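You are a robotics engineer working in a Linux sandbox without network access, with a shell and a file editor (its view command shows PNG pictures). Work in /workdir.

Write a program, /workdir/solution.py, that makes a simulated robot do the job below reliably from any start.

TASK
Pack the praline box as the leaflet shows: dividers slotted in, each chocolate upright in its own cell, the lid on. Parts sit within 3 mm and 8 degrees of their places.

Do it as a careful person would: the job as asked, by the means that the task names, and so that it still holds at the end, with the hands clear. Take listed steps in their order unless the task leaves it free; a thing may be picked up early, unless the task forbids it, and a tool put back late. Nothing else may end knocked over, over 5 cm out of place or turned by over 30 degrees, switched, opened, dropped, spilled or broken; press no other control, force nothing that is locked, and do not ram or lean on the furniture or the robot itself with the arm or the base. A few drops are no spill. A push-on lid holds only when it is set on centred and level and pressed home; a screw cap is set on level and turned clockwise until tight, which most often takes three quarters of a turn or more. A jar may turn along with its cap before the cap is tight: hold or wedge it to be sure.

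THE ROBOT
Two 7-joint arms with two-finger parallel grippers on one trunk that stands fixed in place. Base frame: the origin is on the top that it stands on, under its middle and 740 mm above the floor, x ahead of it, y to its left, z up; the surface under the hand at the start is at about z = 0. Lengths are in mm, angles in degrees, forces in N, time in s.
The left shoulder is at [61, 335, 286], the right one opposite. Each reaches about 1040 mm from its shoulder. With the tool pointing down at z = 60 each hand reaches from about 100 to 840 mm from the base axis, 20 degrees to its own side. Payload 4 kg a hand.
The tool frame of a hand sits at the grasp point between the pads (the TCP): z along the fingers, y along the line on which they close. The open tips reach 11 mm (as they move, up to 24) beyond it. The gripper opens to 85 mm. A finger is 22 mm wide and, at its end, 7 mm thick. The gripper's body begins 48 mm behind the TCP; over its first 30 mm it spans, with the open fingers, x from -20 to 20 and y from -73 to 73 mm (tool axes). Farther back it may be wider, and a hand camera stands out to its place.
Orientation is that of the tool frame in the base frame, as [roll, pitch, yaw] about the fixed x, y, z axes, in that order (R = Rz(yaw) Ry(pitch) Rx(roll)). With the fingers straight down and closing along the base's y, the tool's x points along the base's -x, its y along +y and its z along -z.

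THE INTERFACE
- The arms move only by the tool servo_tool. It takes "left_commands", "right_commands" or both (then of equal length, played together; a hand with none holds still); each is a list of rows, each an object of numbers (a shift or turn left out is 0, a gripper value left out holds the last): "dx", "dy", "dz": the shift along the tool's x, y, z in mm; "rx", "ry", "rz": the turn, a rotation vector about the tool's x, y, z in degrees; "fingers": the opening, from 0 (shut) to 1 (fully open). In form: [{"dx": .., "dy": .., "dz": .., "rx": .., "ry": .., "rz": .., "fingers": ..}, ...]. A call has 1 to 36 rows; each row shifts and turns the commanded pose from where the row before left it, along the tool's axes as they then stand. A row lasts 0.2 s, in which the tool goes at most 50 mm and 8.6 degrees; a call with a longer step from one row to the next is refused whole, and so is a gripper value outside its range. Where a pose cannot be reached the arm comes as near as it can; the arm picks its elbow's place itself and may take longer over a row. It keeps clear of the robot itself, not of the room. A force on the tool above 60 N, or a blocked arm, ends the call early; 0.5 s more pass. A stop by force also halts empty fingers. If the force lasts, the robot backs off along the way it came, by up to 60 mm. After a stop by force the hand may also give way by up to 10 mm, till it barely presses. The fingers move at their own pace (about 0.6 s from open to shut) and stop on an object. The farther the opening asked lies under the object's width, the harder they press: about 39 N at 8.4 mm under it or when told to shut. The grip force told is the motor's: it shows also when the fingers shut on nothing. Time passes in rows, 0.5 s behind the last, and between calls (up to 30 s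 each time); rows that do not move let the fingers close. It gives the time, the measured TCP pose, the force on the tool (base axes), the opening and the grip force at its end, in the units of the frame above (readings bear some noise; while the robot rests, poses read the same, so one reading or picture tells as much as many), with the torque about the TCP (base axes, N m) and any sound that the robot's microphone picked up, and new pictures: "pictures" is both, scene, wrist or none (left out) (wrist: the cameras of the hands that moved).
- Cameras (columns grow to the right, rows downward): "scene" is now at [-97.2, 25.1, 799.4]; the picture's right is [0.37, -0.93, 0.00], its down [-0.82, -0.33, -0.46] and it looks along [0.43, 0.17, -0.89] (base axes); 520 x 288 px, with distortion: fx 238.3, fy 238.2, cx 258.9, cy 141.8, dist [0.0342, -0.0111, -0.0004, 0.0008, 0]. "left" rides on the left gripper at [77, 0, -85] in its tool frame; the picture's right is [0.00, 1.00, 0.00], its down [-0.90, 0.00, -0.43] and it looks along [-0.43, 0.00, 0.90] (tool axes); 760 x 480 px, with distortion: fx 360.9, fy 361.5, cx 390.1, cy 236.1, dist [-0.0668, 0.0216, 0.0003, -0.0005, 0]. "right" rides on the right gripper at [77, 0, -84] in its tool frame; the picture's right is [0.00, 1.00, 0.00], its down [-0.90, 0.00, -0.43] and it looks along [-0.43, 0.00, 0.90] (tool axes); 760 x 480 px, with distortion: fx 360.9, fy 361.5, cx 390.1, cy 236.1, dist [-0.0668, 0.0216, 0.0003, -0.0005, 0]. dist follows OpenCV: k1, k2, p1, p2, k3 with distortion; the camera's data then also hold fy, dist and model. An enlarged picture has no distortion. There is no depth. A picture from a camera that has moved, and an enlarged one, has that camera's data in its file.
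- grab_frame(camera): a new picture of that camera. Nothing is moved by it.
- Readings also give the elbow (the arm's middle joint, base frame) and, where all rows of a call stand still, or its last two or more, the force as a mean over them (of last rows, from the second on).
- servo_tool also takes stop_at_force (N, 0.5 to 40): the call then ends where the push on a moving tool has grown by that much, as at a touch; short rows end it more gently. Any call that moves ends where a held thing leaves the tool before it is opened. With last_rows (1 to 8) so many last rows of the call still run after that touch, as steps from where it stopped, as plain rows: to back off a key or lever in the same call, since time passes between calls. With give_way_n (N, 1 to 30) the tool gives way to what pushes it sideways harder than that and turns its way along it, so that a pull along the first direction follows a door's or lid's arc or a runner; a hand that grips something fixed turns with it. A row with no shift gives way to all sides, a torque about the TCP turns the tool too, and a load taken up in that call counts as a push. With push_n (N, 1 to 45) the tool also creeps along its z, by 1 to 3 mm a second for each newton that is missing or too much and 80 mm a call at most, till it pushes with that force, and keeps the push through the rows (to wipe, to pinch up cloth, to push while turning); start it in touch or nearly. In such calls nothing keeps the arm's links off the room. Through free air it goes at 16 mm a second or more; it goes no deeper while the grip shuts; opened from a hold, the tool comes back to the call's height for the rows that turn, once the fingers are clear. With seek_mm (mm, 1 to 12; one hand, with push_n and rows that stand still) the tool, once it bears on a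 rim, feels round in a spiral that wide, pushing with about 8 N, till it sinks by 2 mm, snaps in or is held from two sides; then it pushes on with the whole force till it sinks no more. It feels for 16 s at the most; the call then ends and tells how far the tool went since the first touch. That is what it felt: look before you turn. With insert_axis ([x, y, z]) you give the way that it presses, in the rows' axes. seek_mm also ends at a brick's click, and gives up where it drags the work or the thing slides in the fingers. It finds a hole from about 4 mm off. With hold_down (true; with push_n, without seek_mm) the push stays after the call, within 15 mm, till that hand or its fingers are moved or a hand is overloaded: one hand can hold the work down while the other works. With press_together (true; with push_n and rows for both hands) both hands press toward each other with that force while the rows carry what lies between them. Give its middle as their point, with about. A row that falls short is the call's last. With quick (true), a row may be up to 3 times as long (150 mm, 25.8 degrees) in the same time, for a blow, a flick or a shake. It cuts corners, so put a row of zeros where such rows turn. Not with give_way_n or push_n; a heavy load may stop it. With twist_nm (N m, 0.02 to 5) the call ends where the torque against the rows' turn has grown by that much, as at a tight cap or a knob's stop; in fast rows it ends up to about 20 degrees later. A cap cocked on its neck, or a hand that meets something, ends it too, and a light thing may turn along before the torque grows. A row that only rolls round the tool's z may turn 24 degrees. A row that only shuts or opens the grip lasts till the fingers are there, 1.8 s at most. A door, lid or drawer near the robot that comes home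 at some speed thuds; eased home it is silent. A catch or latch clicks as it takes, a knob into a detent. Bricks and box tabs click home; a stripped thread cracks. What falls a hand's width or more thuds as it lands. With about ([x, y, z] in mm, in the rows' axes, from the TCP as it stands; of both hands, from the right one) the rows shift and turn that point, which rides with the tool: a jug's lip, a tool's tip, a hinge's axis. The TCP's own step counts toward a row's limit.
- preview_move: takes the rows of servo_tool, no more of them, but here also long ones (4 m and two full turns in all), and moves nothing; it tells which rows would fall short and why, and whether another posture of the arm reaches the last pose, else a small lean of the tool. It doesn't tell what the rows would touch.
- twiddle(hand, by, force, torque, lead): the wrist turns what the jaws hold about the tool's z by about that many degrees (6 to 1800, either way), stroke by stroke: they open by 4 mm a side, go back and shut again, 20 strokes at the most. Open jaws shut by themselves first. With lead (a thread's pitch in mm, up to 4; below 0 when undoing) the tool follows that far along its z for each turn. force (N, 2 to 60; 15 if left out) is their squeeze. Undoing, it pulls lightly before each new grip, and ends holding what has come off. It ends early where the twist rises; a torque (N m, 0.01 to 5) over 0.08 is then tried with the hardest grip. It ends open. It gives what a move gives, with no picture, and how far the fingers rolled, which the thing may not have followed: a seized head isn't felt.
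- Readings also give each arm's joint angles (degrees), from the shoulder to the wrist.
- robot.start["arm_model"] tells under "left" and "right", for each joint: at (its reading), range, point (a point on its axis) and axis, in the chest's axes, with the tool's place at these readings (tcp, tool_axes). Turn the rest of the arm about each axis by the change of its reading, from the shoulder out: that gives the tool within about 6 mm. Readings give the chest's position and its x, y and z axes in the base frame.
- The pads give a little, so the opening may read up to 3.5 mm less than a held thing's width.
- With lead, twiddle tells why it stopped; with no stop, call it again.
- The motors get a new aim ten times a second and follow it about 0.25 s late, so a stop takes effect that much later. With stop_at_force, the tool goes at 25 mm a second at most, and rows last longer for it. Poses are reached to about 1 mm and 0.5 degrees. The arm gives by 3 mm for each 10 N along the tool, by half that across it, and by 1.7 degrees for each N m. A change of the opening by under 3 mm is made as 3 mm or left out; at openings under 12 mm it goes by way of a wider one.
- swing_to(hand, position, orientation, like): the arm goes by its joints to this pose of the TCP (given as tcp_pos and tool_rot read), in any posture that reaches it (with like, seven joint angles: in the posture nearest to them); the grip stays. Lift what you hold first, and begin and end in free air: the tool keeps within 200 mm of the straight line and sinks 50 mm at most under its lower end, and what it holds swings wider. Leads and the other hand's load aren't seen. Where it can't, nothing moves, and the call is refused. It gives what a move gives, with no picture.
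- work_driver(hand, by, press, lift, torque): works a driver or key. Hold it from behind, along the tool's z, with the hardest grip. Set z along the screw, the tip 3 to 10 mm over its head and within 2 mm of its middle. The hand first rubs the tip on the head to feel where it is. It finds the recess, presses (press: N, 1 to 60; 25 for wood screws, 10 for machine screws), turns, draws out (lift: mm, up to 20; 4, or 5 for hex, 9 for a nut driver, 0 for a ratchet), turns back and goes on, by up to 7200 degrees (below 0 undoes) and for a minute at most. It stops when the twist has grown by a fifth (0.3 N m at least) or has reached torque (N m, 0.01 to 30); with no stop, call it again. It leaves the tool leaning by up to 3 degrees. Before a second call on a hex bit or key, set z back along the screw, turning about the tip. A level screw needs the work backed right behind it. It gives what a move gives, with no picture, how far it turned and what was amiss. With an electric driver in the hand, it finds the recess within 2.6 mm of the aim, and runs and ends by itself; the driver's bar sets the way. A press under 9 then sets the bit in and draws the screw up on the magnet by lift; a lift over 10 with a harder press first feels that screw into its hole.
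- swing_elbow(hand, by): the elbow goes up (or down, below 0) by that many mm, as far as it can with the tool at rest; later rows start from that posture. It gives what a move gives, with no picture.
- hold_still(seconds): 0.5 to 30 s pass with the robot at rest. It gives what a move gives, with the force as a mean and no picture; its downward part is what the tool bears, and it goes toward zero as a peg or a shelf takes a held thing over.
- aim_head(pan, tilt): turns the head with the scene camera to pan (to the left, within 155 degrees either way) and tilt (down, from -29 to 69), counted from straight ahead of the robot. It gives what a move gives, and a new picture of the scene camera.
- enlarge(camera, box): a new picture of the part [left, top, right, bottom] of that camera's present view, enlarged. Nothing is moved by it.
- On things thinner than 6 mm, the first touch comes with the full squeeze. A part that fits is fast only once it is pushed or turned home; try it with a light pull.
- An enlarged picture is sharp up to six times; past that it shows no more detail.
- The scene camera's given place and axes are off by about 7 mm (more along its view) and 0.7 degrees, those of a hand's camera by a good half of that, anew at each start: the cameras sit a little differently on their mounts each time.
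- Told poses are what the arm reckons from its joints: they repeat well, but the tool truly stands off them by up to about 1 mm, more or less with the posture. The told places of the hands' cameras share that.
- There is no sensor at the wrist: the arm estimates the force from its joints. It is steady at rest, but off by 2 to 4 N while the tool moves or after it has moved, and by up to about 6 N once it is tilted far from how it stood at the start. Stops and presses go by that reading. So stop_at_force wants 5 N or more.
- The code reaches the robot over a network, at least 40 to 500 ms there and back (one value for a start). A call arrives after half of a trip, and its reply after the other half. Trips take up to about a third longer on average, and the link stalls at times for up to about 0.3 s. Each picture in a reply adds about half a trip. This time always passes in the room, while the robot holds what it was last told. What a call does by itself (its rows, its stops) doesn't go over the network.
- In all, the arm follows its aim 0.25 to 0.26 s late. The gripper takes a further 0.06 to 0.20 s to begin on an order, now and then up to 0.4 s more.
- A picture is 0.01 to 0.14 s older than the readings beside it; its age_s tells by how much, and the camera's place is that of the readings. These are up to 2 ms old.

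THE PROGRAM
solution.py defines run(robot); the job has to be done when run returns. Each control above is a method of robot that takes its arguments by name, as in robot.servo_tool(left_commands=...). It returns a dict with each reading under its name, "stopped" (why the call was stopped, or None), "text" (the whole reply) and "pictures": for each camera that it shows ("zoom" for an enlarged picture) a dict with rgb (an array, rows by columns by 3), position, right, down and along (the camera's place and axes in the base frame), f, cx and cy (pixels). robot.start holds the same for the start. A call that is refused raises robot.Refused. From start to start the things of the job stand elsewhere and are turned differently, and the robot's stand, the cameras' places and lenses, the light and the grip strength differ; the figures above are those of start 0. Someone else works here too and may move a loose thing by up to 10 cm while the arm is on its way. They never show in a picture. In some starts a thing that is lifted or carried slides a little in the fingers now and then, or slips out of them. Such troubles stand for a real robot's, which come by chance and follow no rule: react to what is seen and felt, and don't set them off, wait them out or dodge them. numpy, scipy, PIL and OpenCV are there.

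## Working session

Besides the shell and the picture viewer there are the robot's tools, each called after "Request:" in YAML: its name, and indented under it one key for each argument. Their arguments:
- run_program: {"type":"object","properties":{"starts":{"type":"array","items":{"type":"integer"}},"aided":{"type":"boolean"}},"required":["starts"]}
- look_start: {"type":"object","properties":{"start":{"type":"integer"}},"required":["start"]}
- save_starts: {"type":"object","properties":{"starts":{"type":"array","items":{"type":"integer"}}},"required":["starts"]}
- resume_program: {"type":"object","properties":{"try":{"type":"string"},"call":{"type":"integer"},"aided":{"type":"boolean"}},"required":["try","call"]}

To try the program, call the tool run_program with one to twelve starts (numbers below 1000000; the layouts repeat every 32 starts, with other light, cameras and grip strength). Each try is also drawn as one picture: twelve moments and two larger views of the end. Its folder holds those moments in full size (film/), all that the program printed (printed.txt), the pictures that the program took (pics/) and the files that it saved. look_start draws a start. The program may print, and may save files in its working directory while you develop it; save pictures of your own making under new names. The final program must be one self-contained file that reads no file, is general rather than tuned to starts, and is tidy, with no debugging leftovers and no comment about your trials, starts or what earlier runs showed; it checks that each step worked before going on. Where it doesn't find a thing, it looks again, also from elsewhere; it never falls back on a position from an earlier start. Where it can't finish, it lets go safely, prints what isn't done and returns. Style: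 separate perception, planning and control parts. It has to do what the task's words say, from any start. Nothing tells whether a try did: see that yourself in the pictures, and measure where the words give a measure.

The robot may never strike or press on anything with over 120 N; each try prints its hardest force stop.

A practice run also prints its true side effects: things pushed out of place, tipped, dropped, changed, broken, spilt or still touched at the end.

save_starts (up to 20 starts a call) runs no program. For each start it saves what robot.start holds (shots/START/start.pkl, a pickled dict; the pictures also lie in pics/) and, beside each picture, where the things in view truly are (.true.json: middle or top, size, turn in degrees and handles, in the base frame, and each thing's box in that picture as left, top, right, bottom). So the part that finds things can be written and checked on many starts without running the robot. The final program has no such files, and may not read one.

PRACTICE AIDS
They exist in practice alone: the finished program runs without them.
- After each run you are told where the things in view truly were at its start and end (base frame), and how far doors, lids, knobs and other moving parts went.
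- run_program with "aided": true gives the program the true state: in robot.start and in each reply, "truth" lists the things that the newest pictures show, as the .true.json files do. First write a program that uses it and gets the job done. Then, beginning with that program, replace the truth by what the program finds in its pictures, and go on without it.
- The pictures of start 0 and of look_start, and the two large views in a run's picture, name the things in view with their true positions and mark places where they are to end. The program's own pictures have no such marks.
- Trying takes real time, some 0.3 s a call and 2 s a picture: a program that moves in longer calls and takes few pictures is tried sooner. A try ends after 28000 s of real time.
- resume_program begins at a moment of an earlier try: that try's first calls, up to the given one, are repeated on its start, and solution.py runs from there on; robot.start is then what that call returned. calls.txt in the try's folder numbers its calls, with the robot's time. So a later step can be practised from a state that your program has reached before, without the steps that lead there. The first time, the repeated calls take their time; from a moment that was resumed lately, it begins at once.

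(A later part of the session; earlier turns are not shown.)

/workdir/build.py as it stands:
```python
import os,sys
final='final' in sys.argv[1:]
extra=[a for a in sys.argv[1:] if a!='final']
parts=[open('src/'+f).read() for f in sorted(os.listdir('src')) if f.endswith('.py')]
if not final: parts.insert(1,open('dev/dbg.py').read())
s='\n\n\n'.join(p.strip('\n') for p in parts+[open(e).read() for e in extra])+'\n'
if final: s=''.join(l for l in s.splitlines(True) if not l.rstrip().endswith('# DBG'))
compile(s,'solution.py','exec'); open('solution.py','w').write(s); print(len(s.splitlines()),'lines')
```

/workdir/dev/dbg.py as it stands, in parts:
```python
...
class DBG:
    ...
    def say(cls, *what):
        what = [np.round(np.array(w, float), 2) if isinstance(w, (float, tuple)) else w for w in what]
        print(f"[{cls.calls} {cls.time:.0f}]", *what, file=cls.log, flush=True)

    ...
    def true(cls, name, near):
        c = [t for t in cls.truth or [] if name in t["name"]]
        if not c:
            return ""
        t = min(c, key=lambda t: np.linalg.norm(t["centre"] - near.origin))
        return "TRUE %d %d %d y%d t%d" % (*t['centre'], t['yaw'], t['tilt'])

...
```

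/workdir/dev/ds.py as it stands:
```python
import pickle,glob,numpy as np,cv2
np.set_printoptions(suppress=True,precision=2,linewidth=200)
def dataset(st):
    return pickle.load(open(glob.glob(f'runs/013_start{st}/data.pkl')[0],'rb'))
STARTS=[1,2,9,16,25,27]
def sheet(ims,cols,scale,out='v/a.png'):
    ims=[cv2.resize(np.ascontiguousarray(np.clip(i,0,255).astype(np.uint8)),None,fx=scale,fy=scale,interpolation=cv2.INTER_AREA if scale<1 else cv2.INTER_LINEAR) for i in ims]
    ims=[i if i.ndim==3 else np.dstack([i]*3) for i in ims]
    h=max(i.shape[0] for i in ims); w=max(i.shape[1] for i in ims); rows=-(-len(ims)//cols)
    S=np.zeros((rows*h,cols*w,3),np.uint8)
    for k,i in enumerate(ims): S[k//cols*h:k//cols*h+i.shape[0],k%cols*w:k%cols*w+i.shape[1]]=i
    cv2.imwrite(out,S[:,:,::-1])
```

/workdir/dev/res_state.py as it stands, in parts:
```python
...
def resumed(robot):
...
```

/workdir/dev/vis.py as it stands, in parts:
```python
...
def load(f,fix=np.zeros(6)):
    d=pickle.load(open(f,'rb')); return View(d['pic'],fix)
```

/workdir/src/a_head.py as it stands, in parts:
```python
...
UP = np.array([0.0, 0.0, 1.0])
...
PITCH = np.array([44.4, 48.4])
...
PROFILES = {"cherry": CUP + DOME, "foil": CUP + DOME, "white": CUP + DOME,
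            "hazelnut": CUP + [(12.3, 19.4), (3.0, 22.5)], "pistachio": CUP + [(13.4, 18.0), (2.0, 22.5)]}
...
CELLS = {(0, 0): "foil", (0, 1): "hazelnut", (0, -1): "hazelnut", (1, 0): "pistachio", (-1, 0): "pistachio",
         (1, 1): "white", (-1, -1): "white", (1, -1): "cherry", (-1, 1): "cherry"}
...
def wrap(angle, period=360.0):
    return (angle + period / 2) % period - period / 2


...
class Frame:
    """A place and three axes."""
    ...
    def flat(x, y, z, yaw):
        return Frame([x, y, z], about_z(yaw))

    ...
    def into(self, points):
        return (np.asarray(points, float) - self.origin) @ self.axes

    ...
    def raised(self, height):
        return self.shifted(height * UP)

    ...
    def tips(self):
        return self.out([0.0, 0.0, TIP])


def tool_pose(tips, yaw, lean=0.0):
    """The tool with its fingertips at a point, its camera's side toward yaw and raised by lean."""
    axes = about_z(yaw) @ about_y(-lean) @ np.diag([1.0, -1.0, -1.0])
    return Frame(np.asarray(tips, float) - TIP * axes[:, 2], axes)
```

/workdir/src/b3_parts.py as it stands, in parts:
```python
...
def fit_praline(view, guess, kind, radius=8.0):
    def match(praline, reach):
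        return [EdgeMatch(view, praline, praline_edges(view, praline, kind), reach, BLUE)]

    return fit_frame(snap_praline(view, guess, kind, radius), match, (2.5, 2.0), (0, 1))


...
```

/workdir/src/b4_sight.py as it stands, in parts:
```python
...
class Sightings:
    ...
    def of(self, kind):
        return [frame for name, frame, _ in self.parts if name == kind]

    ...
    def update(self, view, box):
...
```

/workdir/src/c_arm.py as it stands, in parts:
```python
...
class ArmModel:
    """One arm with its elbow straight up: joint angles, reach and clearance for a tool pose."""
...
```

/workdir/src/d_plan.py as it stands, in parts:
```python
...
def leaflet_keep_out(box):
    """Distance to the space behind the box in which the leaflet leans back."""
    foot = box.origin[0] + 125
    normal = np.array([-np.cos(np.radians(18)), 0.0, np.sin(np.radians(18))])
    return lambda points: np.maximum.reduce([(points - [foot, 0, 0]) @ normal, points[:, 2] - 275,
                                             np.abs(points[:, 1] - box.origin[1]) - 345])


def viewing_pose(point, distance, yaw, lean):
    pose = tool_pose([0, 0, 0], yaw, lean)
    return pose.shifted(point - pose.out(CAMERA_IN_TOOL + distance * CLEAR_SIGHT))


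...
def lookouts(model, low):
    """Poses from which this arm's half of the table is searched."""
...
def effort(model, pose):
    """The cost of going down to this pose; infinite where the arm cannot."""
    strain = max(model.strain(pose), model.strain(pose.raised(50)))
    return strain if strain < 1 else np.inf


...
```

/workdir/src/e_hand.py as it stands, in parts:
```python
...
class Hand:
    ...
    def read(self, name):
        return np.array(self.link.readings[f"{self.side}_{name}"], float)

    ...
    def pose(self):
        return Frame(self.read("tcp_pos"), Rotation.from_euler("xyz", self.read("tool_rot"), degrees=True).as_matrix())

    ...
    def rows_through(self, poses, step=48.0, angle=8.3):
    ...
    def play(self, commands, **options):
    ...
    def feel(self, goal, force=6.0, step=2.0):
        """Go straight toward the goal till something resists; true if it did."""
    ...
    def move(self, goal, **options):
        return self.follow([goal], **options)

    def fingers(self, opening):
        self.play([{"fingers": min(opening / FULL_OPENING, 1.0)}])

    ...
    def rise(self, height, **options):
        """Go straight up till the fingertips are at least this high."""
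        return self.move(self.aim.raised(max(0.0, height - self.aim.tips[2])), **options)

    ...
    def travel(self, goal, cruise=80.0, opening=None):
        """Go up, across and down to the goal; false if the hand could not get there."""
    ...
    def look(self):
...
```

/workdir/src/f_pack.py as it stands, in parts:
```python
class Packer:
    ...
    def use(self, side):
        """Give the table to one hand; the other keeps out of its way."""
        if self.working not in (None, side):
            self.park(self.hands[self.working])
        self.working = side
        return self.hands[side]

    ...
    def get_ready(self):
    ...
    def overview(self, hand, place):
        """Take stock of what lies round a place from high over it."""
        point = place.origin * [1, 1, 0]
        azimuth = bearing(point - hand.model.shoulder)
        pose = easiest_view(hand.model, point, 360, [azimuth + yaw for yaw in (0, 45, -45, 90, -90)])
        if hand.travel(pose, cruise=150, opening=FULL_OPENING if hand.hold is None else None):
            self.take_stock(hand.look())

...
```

```bash
cd /workdir; cat > dev/x14.py <<'E'
def run(robot):
    p = resumed(robot)
    hand = p.hands["right"]
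    for kind in ("foil", "cherry", "white", "pistachio", "hazelnut"):
        part = Frame(p.sightings.of(kind)[0].origin)
        V = viewing_pose(part.out(11 * UP), 165, 0, 14)
        hand.travel(V, cruise=45, opening=42)
        v = hand.look()
        p0, s0 = fit_praline(v, part, kind, 5)
        if s0 < 0.6:
            p.overview(hand, part); part = Frame(p.sightings.of(kind)[0].origin)
            hand.travel(viewing_pose(part.out(11 * UP), 165, 0, 14), cruise=45, opening=42)
            p0, s0 = fit_praline(hand.look(), part, kind, 5)
        hand.travel(p0 @ tool_pose([0, 0, 35], 0), cruise=45)
        for depth in (5, 9, 11, 13, 15, 17, 18.5, 20):
            hand.move(p0 @ tool_pose([0, 0, depth], 0), step=6)
            out = []
            for ask in (29, 26, 23, 20, 17, 14, 11):
                hand.fingers(ask)
                out.append((ask, round(hand.width, 1), round(float(hand.read("grasp_force")))))
                if hand.read("grasp_force") > 14: break
            DBG.say("W", kind, round(hand.pose.tips[2] - 4, 1), out[-3:], hand.read("ft_force"))
            hand.fingers(34)
        hand.rise(45)
E
python3 build.py dev/res_state.py dev/x14.py
```

```text
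1485 lines
```

Request:
resume_program:
  try: "016_start15"
  call: 116
  aided: false

```text
start 15: the program ran to its end; ended at 580 s after 328 calls; force stops 0; side effects: none; picture: runs/019_start15/film.png
truly, at the start (base frame, mm): long divider strip middle [151.0, 62.0, 22.0], turned -88.0 degrees; long divider strip middle [184.0, 63.0, 22.0], turned -88.0 degrees; short divider strip middle [217.0, 65.0, 22.0], turned -88.0 degrees; short divider strip middle [250.0, 66.0, 22.0], turned -88.0 degrees; ribboned lid middle [353.0, 70.0, 38.0], turned -88.0 degrees; cherry bonbon middle [253.0, -460.0, 16.0], turned -79.0 degrees; pistachio praline middle [282.0, -618.0, 16.0], turned -39.0 degrees; white truffle middle [267.0, -539.0, 16.0], turned 1.0 degrees; hazelnut praline middle [346.0, -524.0, 16.0], turned 41.0 degrees; foil bonbon middle [361.0, -603.0, 16.0], turned 81.0 degrees; hazelnut praline middle [331.0, -446.0, 16.0], turned 121.0 degrees; white truffle middle [199.0, -552.0, 16.0], turned 161.0 degrees; pistachio praline middle [213.0, -630.0, 16.0], turned -159.0 degrees; cherry bonbon middle [184.0, -473.0, 16.0], turned -119.0 degrees; praline leaflet middle [591.0, -171.0, 133.0], turned -85.0 degrees; praline tray middle [287.0, -535.0, 6.0], turned -79.0 degrees
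truly, at the end (base frame, mm): long divider strip middle [305.0, -215.0, 31.0], turned 90.0 degrees; long divider strip middle [349.0, -215.0, 31.0], turned 90.0 degrees; short divider strip middle [327.0, -191.0, 31.0], turned -180.0 degrees; short divider strip middle [327.0, -239.0, 31.0], turned 0.0 degrees; ribboned lid middle [353.0, 70.0, 38.0], turned -88.0 degrees; cherry bonbon middle [253.0, -460.0, 16.0], turned -79.0 degrees; pistachio praline middle [282.0, -618.0, 16.0], turned -39.0 degrees; white truffle middle [270.0, -541.0, 16.0], turned -9.0 degrees; hazelnut praline middle [346.0, -524.0, 16.0], turned 41.0 degrees; foil bonbon middle [362.0, -606.0, 16.0], turned 73.0 degrees; hazelnut praline middle [333.0, -443.0, 16.0], turned 121.0 degrees; pistachio praline middle [215.0, -631.0, 16.0], turned -165.0 degrees; cherry bonbon middle [184.0, -473.0, 16.0], turned -119.0 degrees; praline tray middle [287.0, -535.0, 6.0], turned -79.0 degrees; praline box middle [326.0, -215.0, 34.0], turned -90.0 degrees; packing jig middle [326.0, -215.0, 13.0], turned -90.0 degrees
```

```bash
cd /workdir; grep -E " W " runs/019_start15/log.txt | sed 's/  */ /g' | cut -c1-220; cat runs/019_start15/printed.txt | tail -5 | cut -c1-300
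```

```text
[129 204] W foil 5.2 [(26, 27.6, 2), (23, 26.4, 11), (20, 25.6, 16)] [-0.9 -2.3 -2.1]
[135 211] W foil 8.6 [(26, 27.6, 0), (23, 25.9, 10), (20, 25.6, 16)] [-0.3 -1.3 -2.1]
[139 214] W foil 10.7 [(29, 29.2, 0), (26, 25.9, 23)] [-0.5 -0.3 -1.7]
[145 220] W foil 12.9 [(26, 26.4, 2), (23, 25.6, 9), (20, 25.2, 16)] [-1.3 -0.3 -1.2]
[151 227] W foil 15.1 [(26, 26.4, 0), (23, 25.2, 7), (20, 24.8, 16)] [-1.5 -0.1 -1.5]
[157 234] W foil 16.6 [(26, 25.9, 0), (23, 24.8, 8), (20, 24.4, 15)] [-1.7 -0.1 -1.5]
[166 244] W foil 23.7 [(17, 16.8, 0), (14, 13.7, 0), (11, 10.8, 0)] [-2.1 -0.3 3. ]
[176 256] W foil 24.5 [(17, 16.3, 0), (14, 13.7, 0), (11, 10.3, 0)] [ 0.1 -0.3 -0.4]
[200 300] W cherry 82.3 [(17, 16.3, 0), (14, 13.7, 0), (11, 10.8, 0)] [ 0.7 -0.6 -1.5]
[210 311] W cherry 77.6 [(17, 16.3, 0), (14, 13.7, 0), (11, 11.2, 0)] [ 0. -0.7 -0.3]
[220 323] W cherry 72.8 [(17, 17.2, 0), (14, 13.9, 0), (11, 11.2, 0)] [-1.1 0.2 -1.9]
[230 335] W cherry 68.8 [(17, 17.2, 0), (14, 13.9, 0), (11, 11.2, 0)] [ 0.3 -1.4 -0.6]
[240 346] W cherry 64.3 [(17, 16.8, 0), (14, 13.9, 0), (11, 10.8, 0)] [-0.2 -1.4 -1.8]
[250 358] W cherry 60.0 [(17, 16.8, 0), (14, 13.9, 0), (11, 10.8, 0)] [-0.1 0.1 -1.9]
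[260 368] W cherry 55.9 [(17, 16.8, 0), (14, 13.7, 0), (11, 10.8, 0)] [ 0.1 1. -1.5]
[270 380] W cherry 53.7 [(17, 16.8, 0), (14, 13.7, 0), (11, 10.3, 0)] [-1.4 -1. -1.3]
[282 398] W white 5.6 [(26, 27.6, 4), (23, 26.8, 11), (20, 25.9, 17)] [-0.7 0.2 -2.1]
[286 402] W white 9.1 [(29, 29.5, 0), (26, 25.9, 21)] [-1.2 -1.4 -2.5]
[292 409] W white 11.2 [(26, 29.2, 0), (23, 25.9, 11), (20, 25.6, 16)] [ 0.9 -0.8 -1.2]
[298 416] W white 13.2 [(26, 26.8, 0), (23, 25.6, 9), (20, 25.2, 16)] [-0.4 -1.5 -2.6]
[304 422] W white 15.6 [(26, 26.4, 1), (23, 25.6, 6), (20, 24.8, 15)] [-0.2 -1.9 -3.3]
[310 428] W white 17.4 [(26, 25.9, 0), (23, 25.2, 6), (20, 24.4, 16)] [ 1.5 -1.8 -3.1]
[319 439] W white 23.8 [(17, 16.8, 0), (14, 13.9, 1), (11, 10.8, 0)] [-0.1 -0.2 3. ]
[329 450] W white 24.4 [(17, 16.8, 0), (14, 13.7, 0), (11, 10.8, 1)] [ 0.4 -0.3 -0.5]
[338 460] W pistachio 5.0 [(29, 28.8, 0), (26, 28.1, 3), (23, 27.6, 16)] [ 0.6 -1.2 -1.6]
[343 466] W pistachio 8.8 [(29, 29.2, 0), (26, 28.1, 7), (23, 27.6, 18)] [-0.4 -2.4 -3. ]
[348 471] W pistachio 10.9 [(29, 28.3, 0), (26, 27.6, 6), (23, 27.6, 15)] [-1.1 -2. -3.1]
[353 476] W pistachio 13.2 [(29, 28.8, 0), (26, 27.1, 4), (23, 27.1, 17)] [-0.4 -1.6 -2.8]
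[359 482] W pistachio 15.0 [(26, 27.1, 2), (23, 26.8, 13), (20, 26.8, 25)] [-0.1 -2. -2. ]
[365 488] W pistachio 16.7 [(26, 26.8, 1), (23, 26.4, 12), (20, 26.4, 26)] [-1.4 -1.4 -2.2]
[374 499] W pistachio 24.5 [(17, 16.8, 3), (14, 14.8, 5), (11, 10.3, 0)] [-1. -1.5 -1.2]
[384 510] W pistachio 25.1 [(17, 16.3, 0), (14, 13.7, 0), (11, 10.3, 0)] [-0.9 -1.5 -3.3]
[398 529] W hazelnut 5.2 [(29, 29.5, 0), (26, 28.3, 6), (23, 28.1, 16)] [-2.1 -1.4 -0.5]
[403 535] W hazelnut 9.4 [(29, 28.8, 0), (26, 28.3, 6), (23, 28.3, 16)] [-1. -2. -1.8]
[408 540] W hazelnut 11.3 [(29, 28.8, 0), (26, 28.1, 7), (23, 28.1, 17)] [ 0.7 -1.2 -1.9]
[413 546] W hazelnut 13.5 [(29, 28.8, 0), (26, 27.6, 4), (23, 27.6, 16)] [-1.4 -1.7 -2.8]
[417 549] W hazelnut 14.8 [(29, 29.2, 0), (26, 27.1, 26)] [-0.1 -1.6 -2.1]
[423 556] W hazelnut 17.1 [(26, 26.8, 1), (23, 26.8, 13), (20, 26.4, 26)] [ 0.9 -1.8 -2.2]
[432 567] W hazelnut 24.7 [(17, 18.4, 5), (14, 16.8, 8), (11, 10.3, 0)] [-1. -1.5 -0.5]
[442 578] W hazelnut 24.9 [(17, 16.3, 0), (14, 13.7, 0), (11, 10.8, 0)] [-1.3 -1.9 -2.9]
```

```bash
cd /workdir; cat > dev/x14.py <<'E'
def run(robot):
    p = resumed(robot)
    hand = p.hands["right"]
    for kind in ("foil", "cherry", "white", "pistachio", "hazelnut"):
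        for w in (26, 24, 22, 19, 15, 10, 0):
            part = Frame(p.sightings.of(kind)[0].origin) if w == 26 else p0
            hand.travel(viewing_pose(part.out(11 * UP), 165, 0, 14), cruise=45, opening=42)
            p0, s0 = fit_praline(hand.look(), part, kind, 5)
            if s0 < 0.6:
                p.overview(hand, part); part = Frame(p.sightings.of(kind)[0].origin)
                hand.travel(viewing_pose(part.out(11 * UP), 165, 0, 14), cruise=45, opening=42)
                p0, s0 = fit_praline(hand.look(), part, kind, 5)
            if not hand.travel(p0 @ tool_pose([0, 0.6, 27], 0), cruise=45, opening=w): continue
            hit = hand.feel(p0 @ tool_pose([0, 0.6, 13], 0), 5.0, step=0.8)
            r = robot.hold_still(seconds=0.5); p.link.readings.update(r)
            DBG.say("W", kind, w, hit, (p0.origin - part.origin)[:2], round(hand.pose.tips[2] - 4, 1), hand.width, hand.read("grasp_force"), hand.read("ft_force"))
            hand.rise(45)
E
python3 build.py dev/res_state.py dev/x14.py; python3 -c "
import json
for t in json.load(open('shots/15/pics/000_scene.true.json')) if isinstance(json.load(open('shots/15/pics/000_scene.true.json')),list) else json.load(open('shots/15/pics/000_scene.true.json')).get('things'):
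    print({k:v for k,v in t.items() if k!='box'})" | grep -E "bonbon|truffle|praline'" | cut -c1-200
```

```text
1478 lines
{'name': 'cherry bonbon', 'centre': [253.0, -460.0, 16.0], 'size': [29.0, 29.0, 23.0], 'yaw': -79.0, 'tilt': 0, 'foot_top_z': [4.0, 27.0]}
{'name': 'pistachio praline', 'centre': [282.0, -618.0, 16.0], 'size': [29.0, 29.0, 23.0], 'yaw': -39.0, 'tilt': 0, 'foot_top_z': [4.0, 27.0]}
{'name': 'white truffle', 'centre': [267.0, -539.0, 16.0], 'size': [29.0, 29.0, 23.0], 'yaw': 1.0, 'tilt': 0, 'foot_top_z': [4.0, 27.0]}
{'name': 'hazelnut praline', 'centre': [346.0, -524.0, 16.0], 'size': [29.0, 29.0, 23.0], 'yaw': 41.0, 'tilt': 0, 'foot_top_z': [4.0, 27.0]}
{'name': 'foil bonbon', 'centre': [361.0, -603.0, 16.0], 'size': [29.0, 29.0, 23.0], 'yaw': 81.0, 'tilt': 0, 'foot_top_z': [4.0, 27.0]}
{'name': 'hazelnut praline', 'centre': [331.0, -446.0, 16.0], 'size': [29.0, 29.0, 23.0], 'yaw': 121.0, 'tilt': 0, 'foot_top_z': [4.0, 27.0]}
{'name': 'white truffle', 'centre': [199.0, -552.0, 16.0], 'size': [29.0, 29.0, 23.0], 'yaw': 161.0, 'tilt': 0, 'foot_top_z': [4.0, 27.0]}
{'name': 'pistachio praline', 'centre': [213.0, -630.0, 16.0], 'size': [29.0, 29.0, 23.0], 'yaw': -159.0, 'tilt': 0, 'foot_top_z': [4.0, 27.0]}
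{'name': 'cherry bonbon', 'centre': [184.0, -473.0, 16.0], 'size': [29.0, 29.0, 23.0], 'yaw': -119.0, 'tilt': 0, 'foot_top_z': [4.0, 27.0]}
```

Request:
resume_program:
  try: "016_start15"
  call: 116
  aided: true

```text
start 15: the program ran to its end; ended at 623 s after 284 calls; force stops 0; side effects: none; picture: runs/020_start15/film.png
truly, at the start (base frame, mm): long divider strip middle [151.0, 62.0, 22.0], turned -88.0 degrees; long divider strip middle [184.0, 63.0, 22.0], turned -88.0 degrees; short divider strip middle [217.0, 65.0, 22.0], turned -88.0 degrees; short divider strip middle [250.0, 66.0, 22.0], turned -88.0 degrees; ribboned lid middle [353.0, 70.0, 38.0], turned -88.0 degrees; cherry bonbon middle [253.0, -460.0, 16.0], turned -79.0 degrees; pistachio praline middle [282.0, -618.0, 16.0], turned -39.0 degrees; white truffle middle [267.0, -539.0, 16.0], turned 1.0 degrees; hazelnut praline middle [346.0, -524.0, 16.0], turned 41.0 degrees; foil bonbon middle [361.0, -603.0, 16.0], turned 81.0 degrees; hazelnut praline middle [331.0, -446.0, 16.0], turned 121.0 degrees; white truffle middle [199.0, -552.0, 16.0], turned 161.0 degrees; pistachio praline middle [213.0, -630.0, 16.0], turned -159.0 degrees; cherry bonbon middle [184.0, -473.0, 16.0], turned -119.0 degrees; praline leaflet middle [591.0, -171.0, 133.0], turned -85.0 degrees; praline tray middle [287.0, -535.0, 6.0], turned -79.0 degrees
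truly, at the end (base frame, mm): long divider strip middle [305.0, -215.0, 31.0], turned 90.0 degrees; long divider strip middle [349.0, -215.0, 31.0], turned 90.0 degrees; short divider strip middle [327.0, -191.0, 31.0], turned -180.0 degrees; short divider strip middle [327.0, -239.0, 31.0], turned 0.0 degrees; ribboned lid middle [353.0, 70.0, 38.0], turned -88.0 degrees; cherry bonbon middle [253.0, -460.0, 16.0], turned -79.0 degrees; pistachio praline middle [282.0, -618.0, 16.0], turned -39.0 degrees; white truffle middle [267.0, -540.0, 16.0], turned 1.0 degrees; hazelnut praline middle [280.0, -578.0, 16.0], turned 43.0 degrees; foil bonbon middle [361.0, -605.0, 16.0], turned 74.0 degrees; hazelnut praline middle [313.0, -411.0, 16.0], turned -89.0 degrees; pistachio praline middle [212.0, -627.0, 16.0], turned -167.0 degrees; cherry bonbon middle [184.0, -473.0, 16.0], turned -119.0 degrees; praline tray middle [287.0, -535.0, 6.0], turned -79.0 degrees; praline box middle [326.0, -215.0, 34.0], turned -90.0 degrees; packing jig middle [326.0, -215.0, 13.0], turned -90.0 degrees
```

```bash
cd /workdir; grep -E " W " runs/020_start15/log.txt | sed 's/  */ /g' | cut -c1-220; cat runs/020_start15/printed.txt | tail -5 | cut -c1-300
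```

```text
[125 202] W foil 26 False [ 0.99 -0.62] 12.9 26.8 1.9 [-1.1 -1.8 1.1]
[130 211] W foil 24 True [-0.21 -0.57] 19.1 23.6 0.3 [-0.7 -0.3 -1.4]
[135 218] W foil 22 True [-0.19 -0.39] 20.0 21.6 0.3 [ 0. -0.1 0.3]
[140 226] W foil 19 True [ 0.31 -0.47] 21.2 18.8 0.1 [ 0.4 -0.8 -1.2]
[145 233] W foil 15 True [-0. -0.75] 22.7 14.8 0.4 [ 0.3 -0.5 -0.8]
[150 240] W foil 10 True [ 0.01 -0.54] 24.4 9.6 0.2 [-1.2 -0.3 -0.7]
[155 248] W foil 0 True [ 0.28 -0.03] 24.0 0.0 16.9 [ 0.4 -2.1 0.3]
[251 423] W white 26 True [ 1.72 -1.64] 18.1 25.9 0.7 [-0.5 1.2 -0.5]
[256 433] W white 24 True [-0.44 -0.08] 19.0 24.0 0.3 [ 0.4 1.2 -1.4]
[261 443] W white 22 True [ 0.08 -0.17] 19.5 22.1 0.4 [-0.1 -2.6 0.3]
[267 454] W white 19 True [-0.04 0.28] 20.8 19.2 0.8 [ 0.4 -0.2 -0.8]
[272 464] W white 15 True [-0.32 -0.36] 22.4 15.1 1.0 [-0.4 -1.1 0.1]
[277 473] W white 10 True [0.02 0.17] 24.2 9.2 0.1 [-0.1 -0.5 -1.2]
[282 482] W white 0 True [ 0.07 -0.07] 24.1 0.0 17.3 [-0.6 -0.1 0.4]
[287 492] W pistachio 26 False [ 1.29 -1.4 ] 13.4 27.1 4.2 [-0.9 -0.3 1.8]
[292 500] W pistachio 24 True [-1.2 3.46] 18.8 24.0 0.2 [ 0.3 -0.7 -0.1]
[297 508] W pistachio 22 True [-0.04 -0.04] 19.9 22.1 0.5 [-0.3 0.5 -0.4]
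[302 516] W pistachio 19 True [-0.04 -0.07] 21.1 18.8 0.4 [-1.6 0.6 0.2]
[307 524] W pistachio 15 True [0.18 0.28] 22.8 14.8 0.3 [-0.2 -0.8 -1.6]
[312 531] W pistachio 10 True [-0.06 -0.36] 24.2 9.6 0.0 [-0.1 -1.6 -1.2]
[317 538] W pistachio 0 True [0.14 0.09] 24.1 0.0 15.1 [ 1.8 -2. -1.1]
[327 556] W hazelnut 26 True [ 1.6 -0.43] 14.9 27.1 4.4 [-1.7 0.1 -1.4]
[341 577] W hazelnut 24 False [-5. -2.81] 13.0 23.6 0.0 [-0.1 -0.5 -0.3]
[351 592] W hazelnut 22 True [ 1.12 -1.23] 20.1 22.1 0.3 [ 0.1 -0.6 -0.2]
[356 600] W hazelnut 19 True [-0.29 0.16] 21.2 19.2 0.3 [-0.3 0.7 0.3]
[361 607] W hazelnut 15 True [-0.07 0.16] 22.9 15.1 0.3 [ 0.4 -2. -0.6]
[366 614] W hazelnut 10 True [0.2 0.18] 24.6 10.0 0.0 [ 0.5 -0.2 0.1]
[371 621] W hazelnut 0 True [-0.11 -0.2 ] 24.3 0.0 16.9 [-1. -1.5 -1.1]
```

```bash
cd /workdir; cat dev/t13.py | head -30; cat > dev/t22.py <<'E'
exec(open('dev/lib.py').read())
import json
LAY=pickle.load(open('dev/lay.pkl','rb'))
print(type(LAY), list(LAY)[:3] if isinstance(LAY,dict) else LAY[0][:2])
E
python3 dev/t22.py | cut -c1-400
```

```text
exec(open('dev/lib.py').read())
import time,collections
L=pickle.load(open('dev/lay.pkl','rb')); t0=time.time()
for st in range(32):
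    S=pickle.load(open(f'shots/{st}/start.pkl','rb')); T=L[st]
    models={s:ArmModel(S,s) for s in('left','right')}
    b=[t for t in T if t['name']=='praline box']
    if not b: print(st,'no box'); continue
    box=Frame.flat(*b[0]['centre'][:2],0,b[0]['yaw']+90)
    for m in models.values(): m.keep_out=leaflet_keep_out(box)
    out=[]
    for t in T:
        k=[k for k in('lid','long','short',*PROFILES) if k in t['name']]
        if not k: continue
        k=k[0]
        if k=='lid': jobs=[(turns([Frame.flat(*t['centre'][:2],20,t['yaw']+90)]),lid_grips(),turns([Frame([0,0,34])]))]
        elif k in STRIP_LENGTH: jobs=[(turns([Frame.flat(*t['centre'][:2],13,t['yaw'])]),strip_grips(),turns([slot_frame(k,s)])) for s in(1,-1)]
        else: jobs=[(turns([Frame([*t['centre'][:2],4])],30),praline_grips(),cell_goals(c)) for c in CELLS if CELLS[c]==k]
        for parts,grips,goals in jobs:
            tr=plan_transfer(models,dict(left=0,right=0),parts,grips,goals,box)
            if tr is None: out.append(f'{k}{t["centre"][:2]} NONE')
            elif tr.cost>0.55: out.append(f'{k[:4]}{tr.side[0]} c{tr.cost:.2f} o{tr.grip.tips[0]:.0f} l{tr.grip.lean:.0f}')
    print(st,box.origin[:2],len(T),*sorted(set(out)),sep=' | ')
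print(time.time()-t0,[(c,[round(g.yaw) for g in cell_goals(c)]) for c in ((0,0),(0,1),(1,0),(1,1),(1,-1))])
<class 'dict'> [0, 1, 2]
```

```bash
cd /workdir; cat > dev/t22.py <<'E'
exec(open('dev/lib.py').read())
L=pickle.load(open('dev/lay.pkl','rb'))
S=pickle.load(open('shots/0/start.pkl','rb'))
models={s:ArmModel(S,s) for s in('left','right')}
for st in range(32):
    b=[t for t in L[st] if t['name']=='praline box']
    if not b: print(st,'no box'); continue
    box=Frame.flat(*b[0]['centre'][:2],0,b[0]['yaw']+90)
    for m in models.values(): m.keep_out=leaflet_keep_out(box)
    out=[]
    for s,m in models.items():
        w=''
        for c in CELLS:
            need=[]
            for yaw in (42,-42):
                ok=[abs(l) for l in (0,5,-5,10,-10,15,-15) for y in (yaw,yaw+180) if effort(m,box@tool_pose([*(PITCH*c),42],y,l))<0.8]
                need.append(min(ok) if ok else 45)
            w+=str(max(need)//5)
        out.append(w)
    lid=[t for t in L[st] if 'lid' in t['name']]
    print(st,box.origin[:2],round(wrap(box.yaw)),*out,'lid',lid[0]['centre'] if lid else None)
E
python3 dev/t22.py | cut -c1-200
```

```text
0 [325. 185.] 0 000000001 000000000 lid [387.0, 532.0, 38.0]
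1 [275. 235.] 0 120090309 000000000 lid [300.0, 555.0, 38.0]
2 [ 325. -215.] 0 000000000 000000100 lid [338.0, 92.0, 38.0]
3 no box
4 [325.  35.] 0 000000000 000000000 lid [359.0, 348.0, 38.0]
5 [ 325. -215.] 0 000000000 000000100 lid [333.0, 80.0, 38.0]
6 no box
7 [325. -15.] 0 000000000 000000000 lid [370.0, 337.0, 38.0]
8 no box
9 no box
10 no box
11 [ 325. -215.] 0 000000000 000000100 lid [324.0, 76.0, 38.0]
12 [325. 185.] 0 000000001 000000000 lid [360.0, 519.0, 38.0]
13 [325.  85.] 0 000000000 000000000 lid [417.0, 399.0, 38.0]
14 no box
15 no box
16 no box
17 [325. 185.] 0 000000001 000000000 lid [389.0, 506.0, 38.0]
18 [325.  35.] 0 000000000 000000000 lid [404.0, 352.0, 38.0]
19 [325. 185.] 0 000000001 000000000 lid [360.0, 501.0, 38.0]
20 [275. 235.] 0 120090309 000000000 lid [256.0, 548.0, 38.0]
21 no box
22 no box
23 [325.  85.] 0 000000000 000000000 lid [410.0, 407.0, 38.0]
24 [325. -15.] 0 000000000 000000000 lid [394.0, 307.0, 38.0]
25 no box
26 no box
27 no box
28 no box
29 [325. 185.] 0 000000001 000000000 lid [355.0, 525.0, 38.0]
30 no box
31 [ 325. -215.] 0 000000000 000000100 lid [354.0, 140.0, 38.0]
```

```bash
cd /workdir; cat > dev/x15.py <<'E'
def run(robot):
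    p = Packer(robot)
    p.get_ready()
    things = {}
    def look(hand):
        hand.look()
        return [t for t in DBG.truth if any(k in t["name"] for k in PROFILES)]
    hand = p.use("right")
    seen = []
    for pose in lookouts(hand.model, False):
        hand.travel(pose, cruise=150, opening=85)
        s = look(hand)
        if len(s) > len(seen): seen = s
        if len(seen) >= 8: break
    seen = [Frame([*t["centre"][:2], 4]) for t in seen]
    seen = sorted(seen, key=lambda f: effort(hand.model, f @ tool_pose([0, 0, 3], 0)))[:5]
    for n in range(14):
        part = seen[n % len(seen)]
        g = part @ tool_pose([0, 0, 3], 0)
        hand.travel(g.raised(45), opening=42)
        T = look(hand)
        t = min(T, key=lambda t: np.linalg.norm(t["centre"] - part.origin))
        if t["tilt"] > 5 or t["centre"][2] > 17: continue
        part = seen[n % len(seen)] = Frame([*t["centre"][:2], 4]); g = part @ tool_pose([0, 0, 3], 0)
        hand.travel(g.raised(45))
        if hand.feel(g, 8, step=6): continue
        hand.fingers(19)
        if hand.width < 24: DBG.say("C", n, "missed"); hand.fingers(42); continue
        out = []
        far = tool_pose([420, -200, 90], 0)
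        for pose in (g.raised(20), g.raised(80), far, g.raised(80), g.raised(15)):
            r0 = DBG.time
            rows = [r for r, _ in hand.rows_through([pose])]
            reply = hand.play(rows); hand.aim = pose
            T = look(hand)
            t = min(T, key=lambda t: np.linalg.norm(t["centre"] - hand.pose.tips))
            e = hand.pose.into(t["centre"]) - [0, 0, 14.5]
            out.append("[%.0f %.0f t%d w%.0f%s]" % (e[0], e[2], t["tilt"], hand.width, " STOP" if reply["stopped"] else ""))
            if hand.width < 24: hand.aim = hand.pose; break
        DBG.say("C", n, "f%.0f" % hand.read("grasp_force"), *out)
        if hand.width > 24: hand.feel(g, 5)
        hand.fingers(42); hand.rise(60)
E
python3 build.py dev/x15.py
```

```text
1480 lines
```

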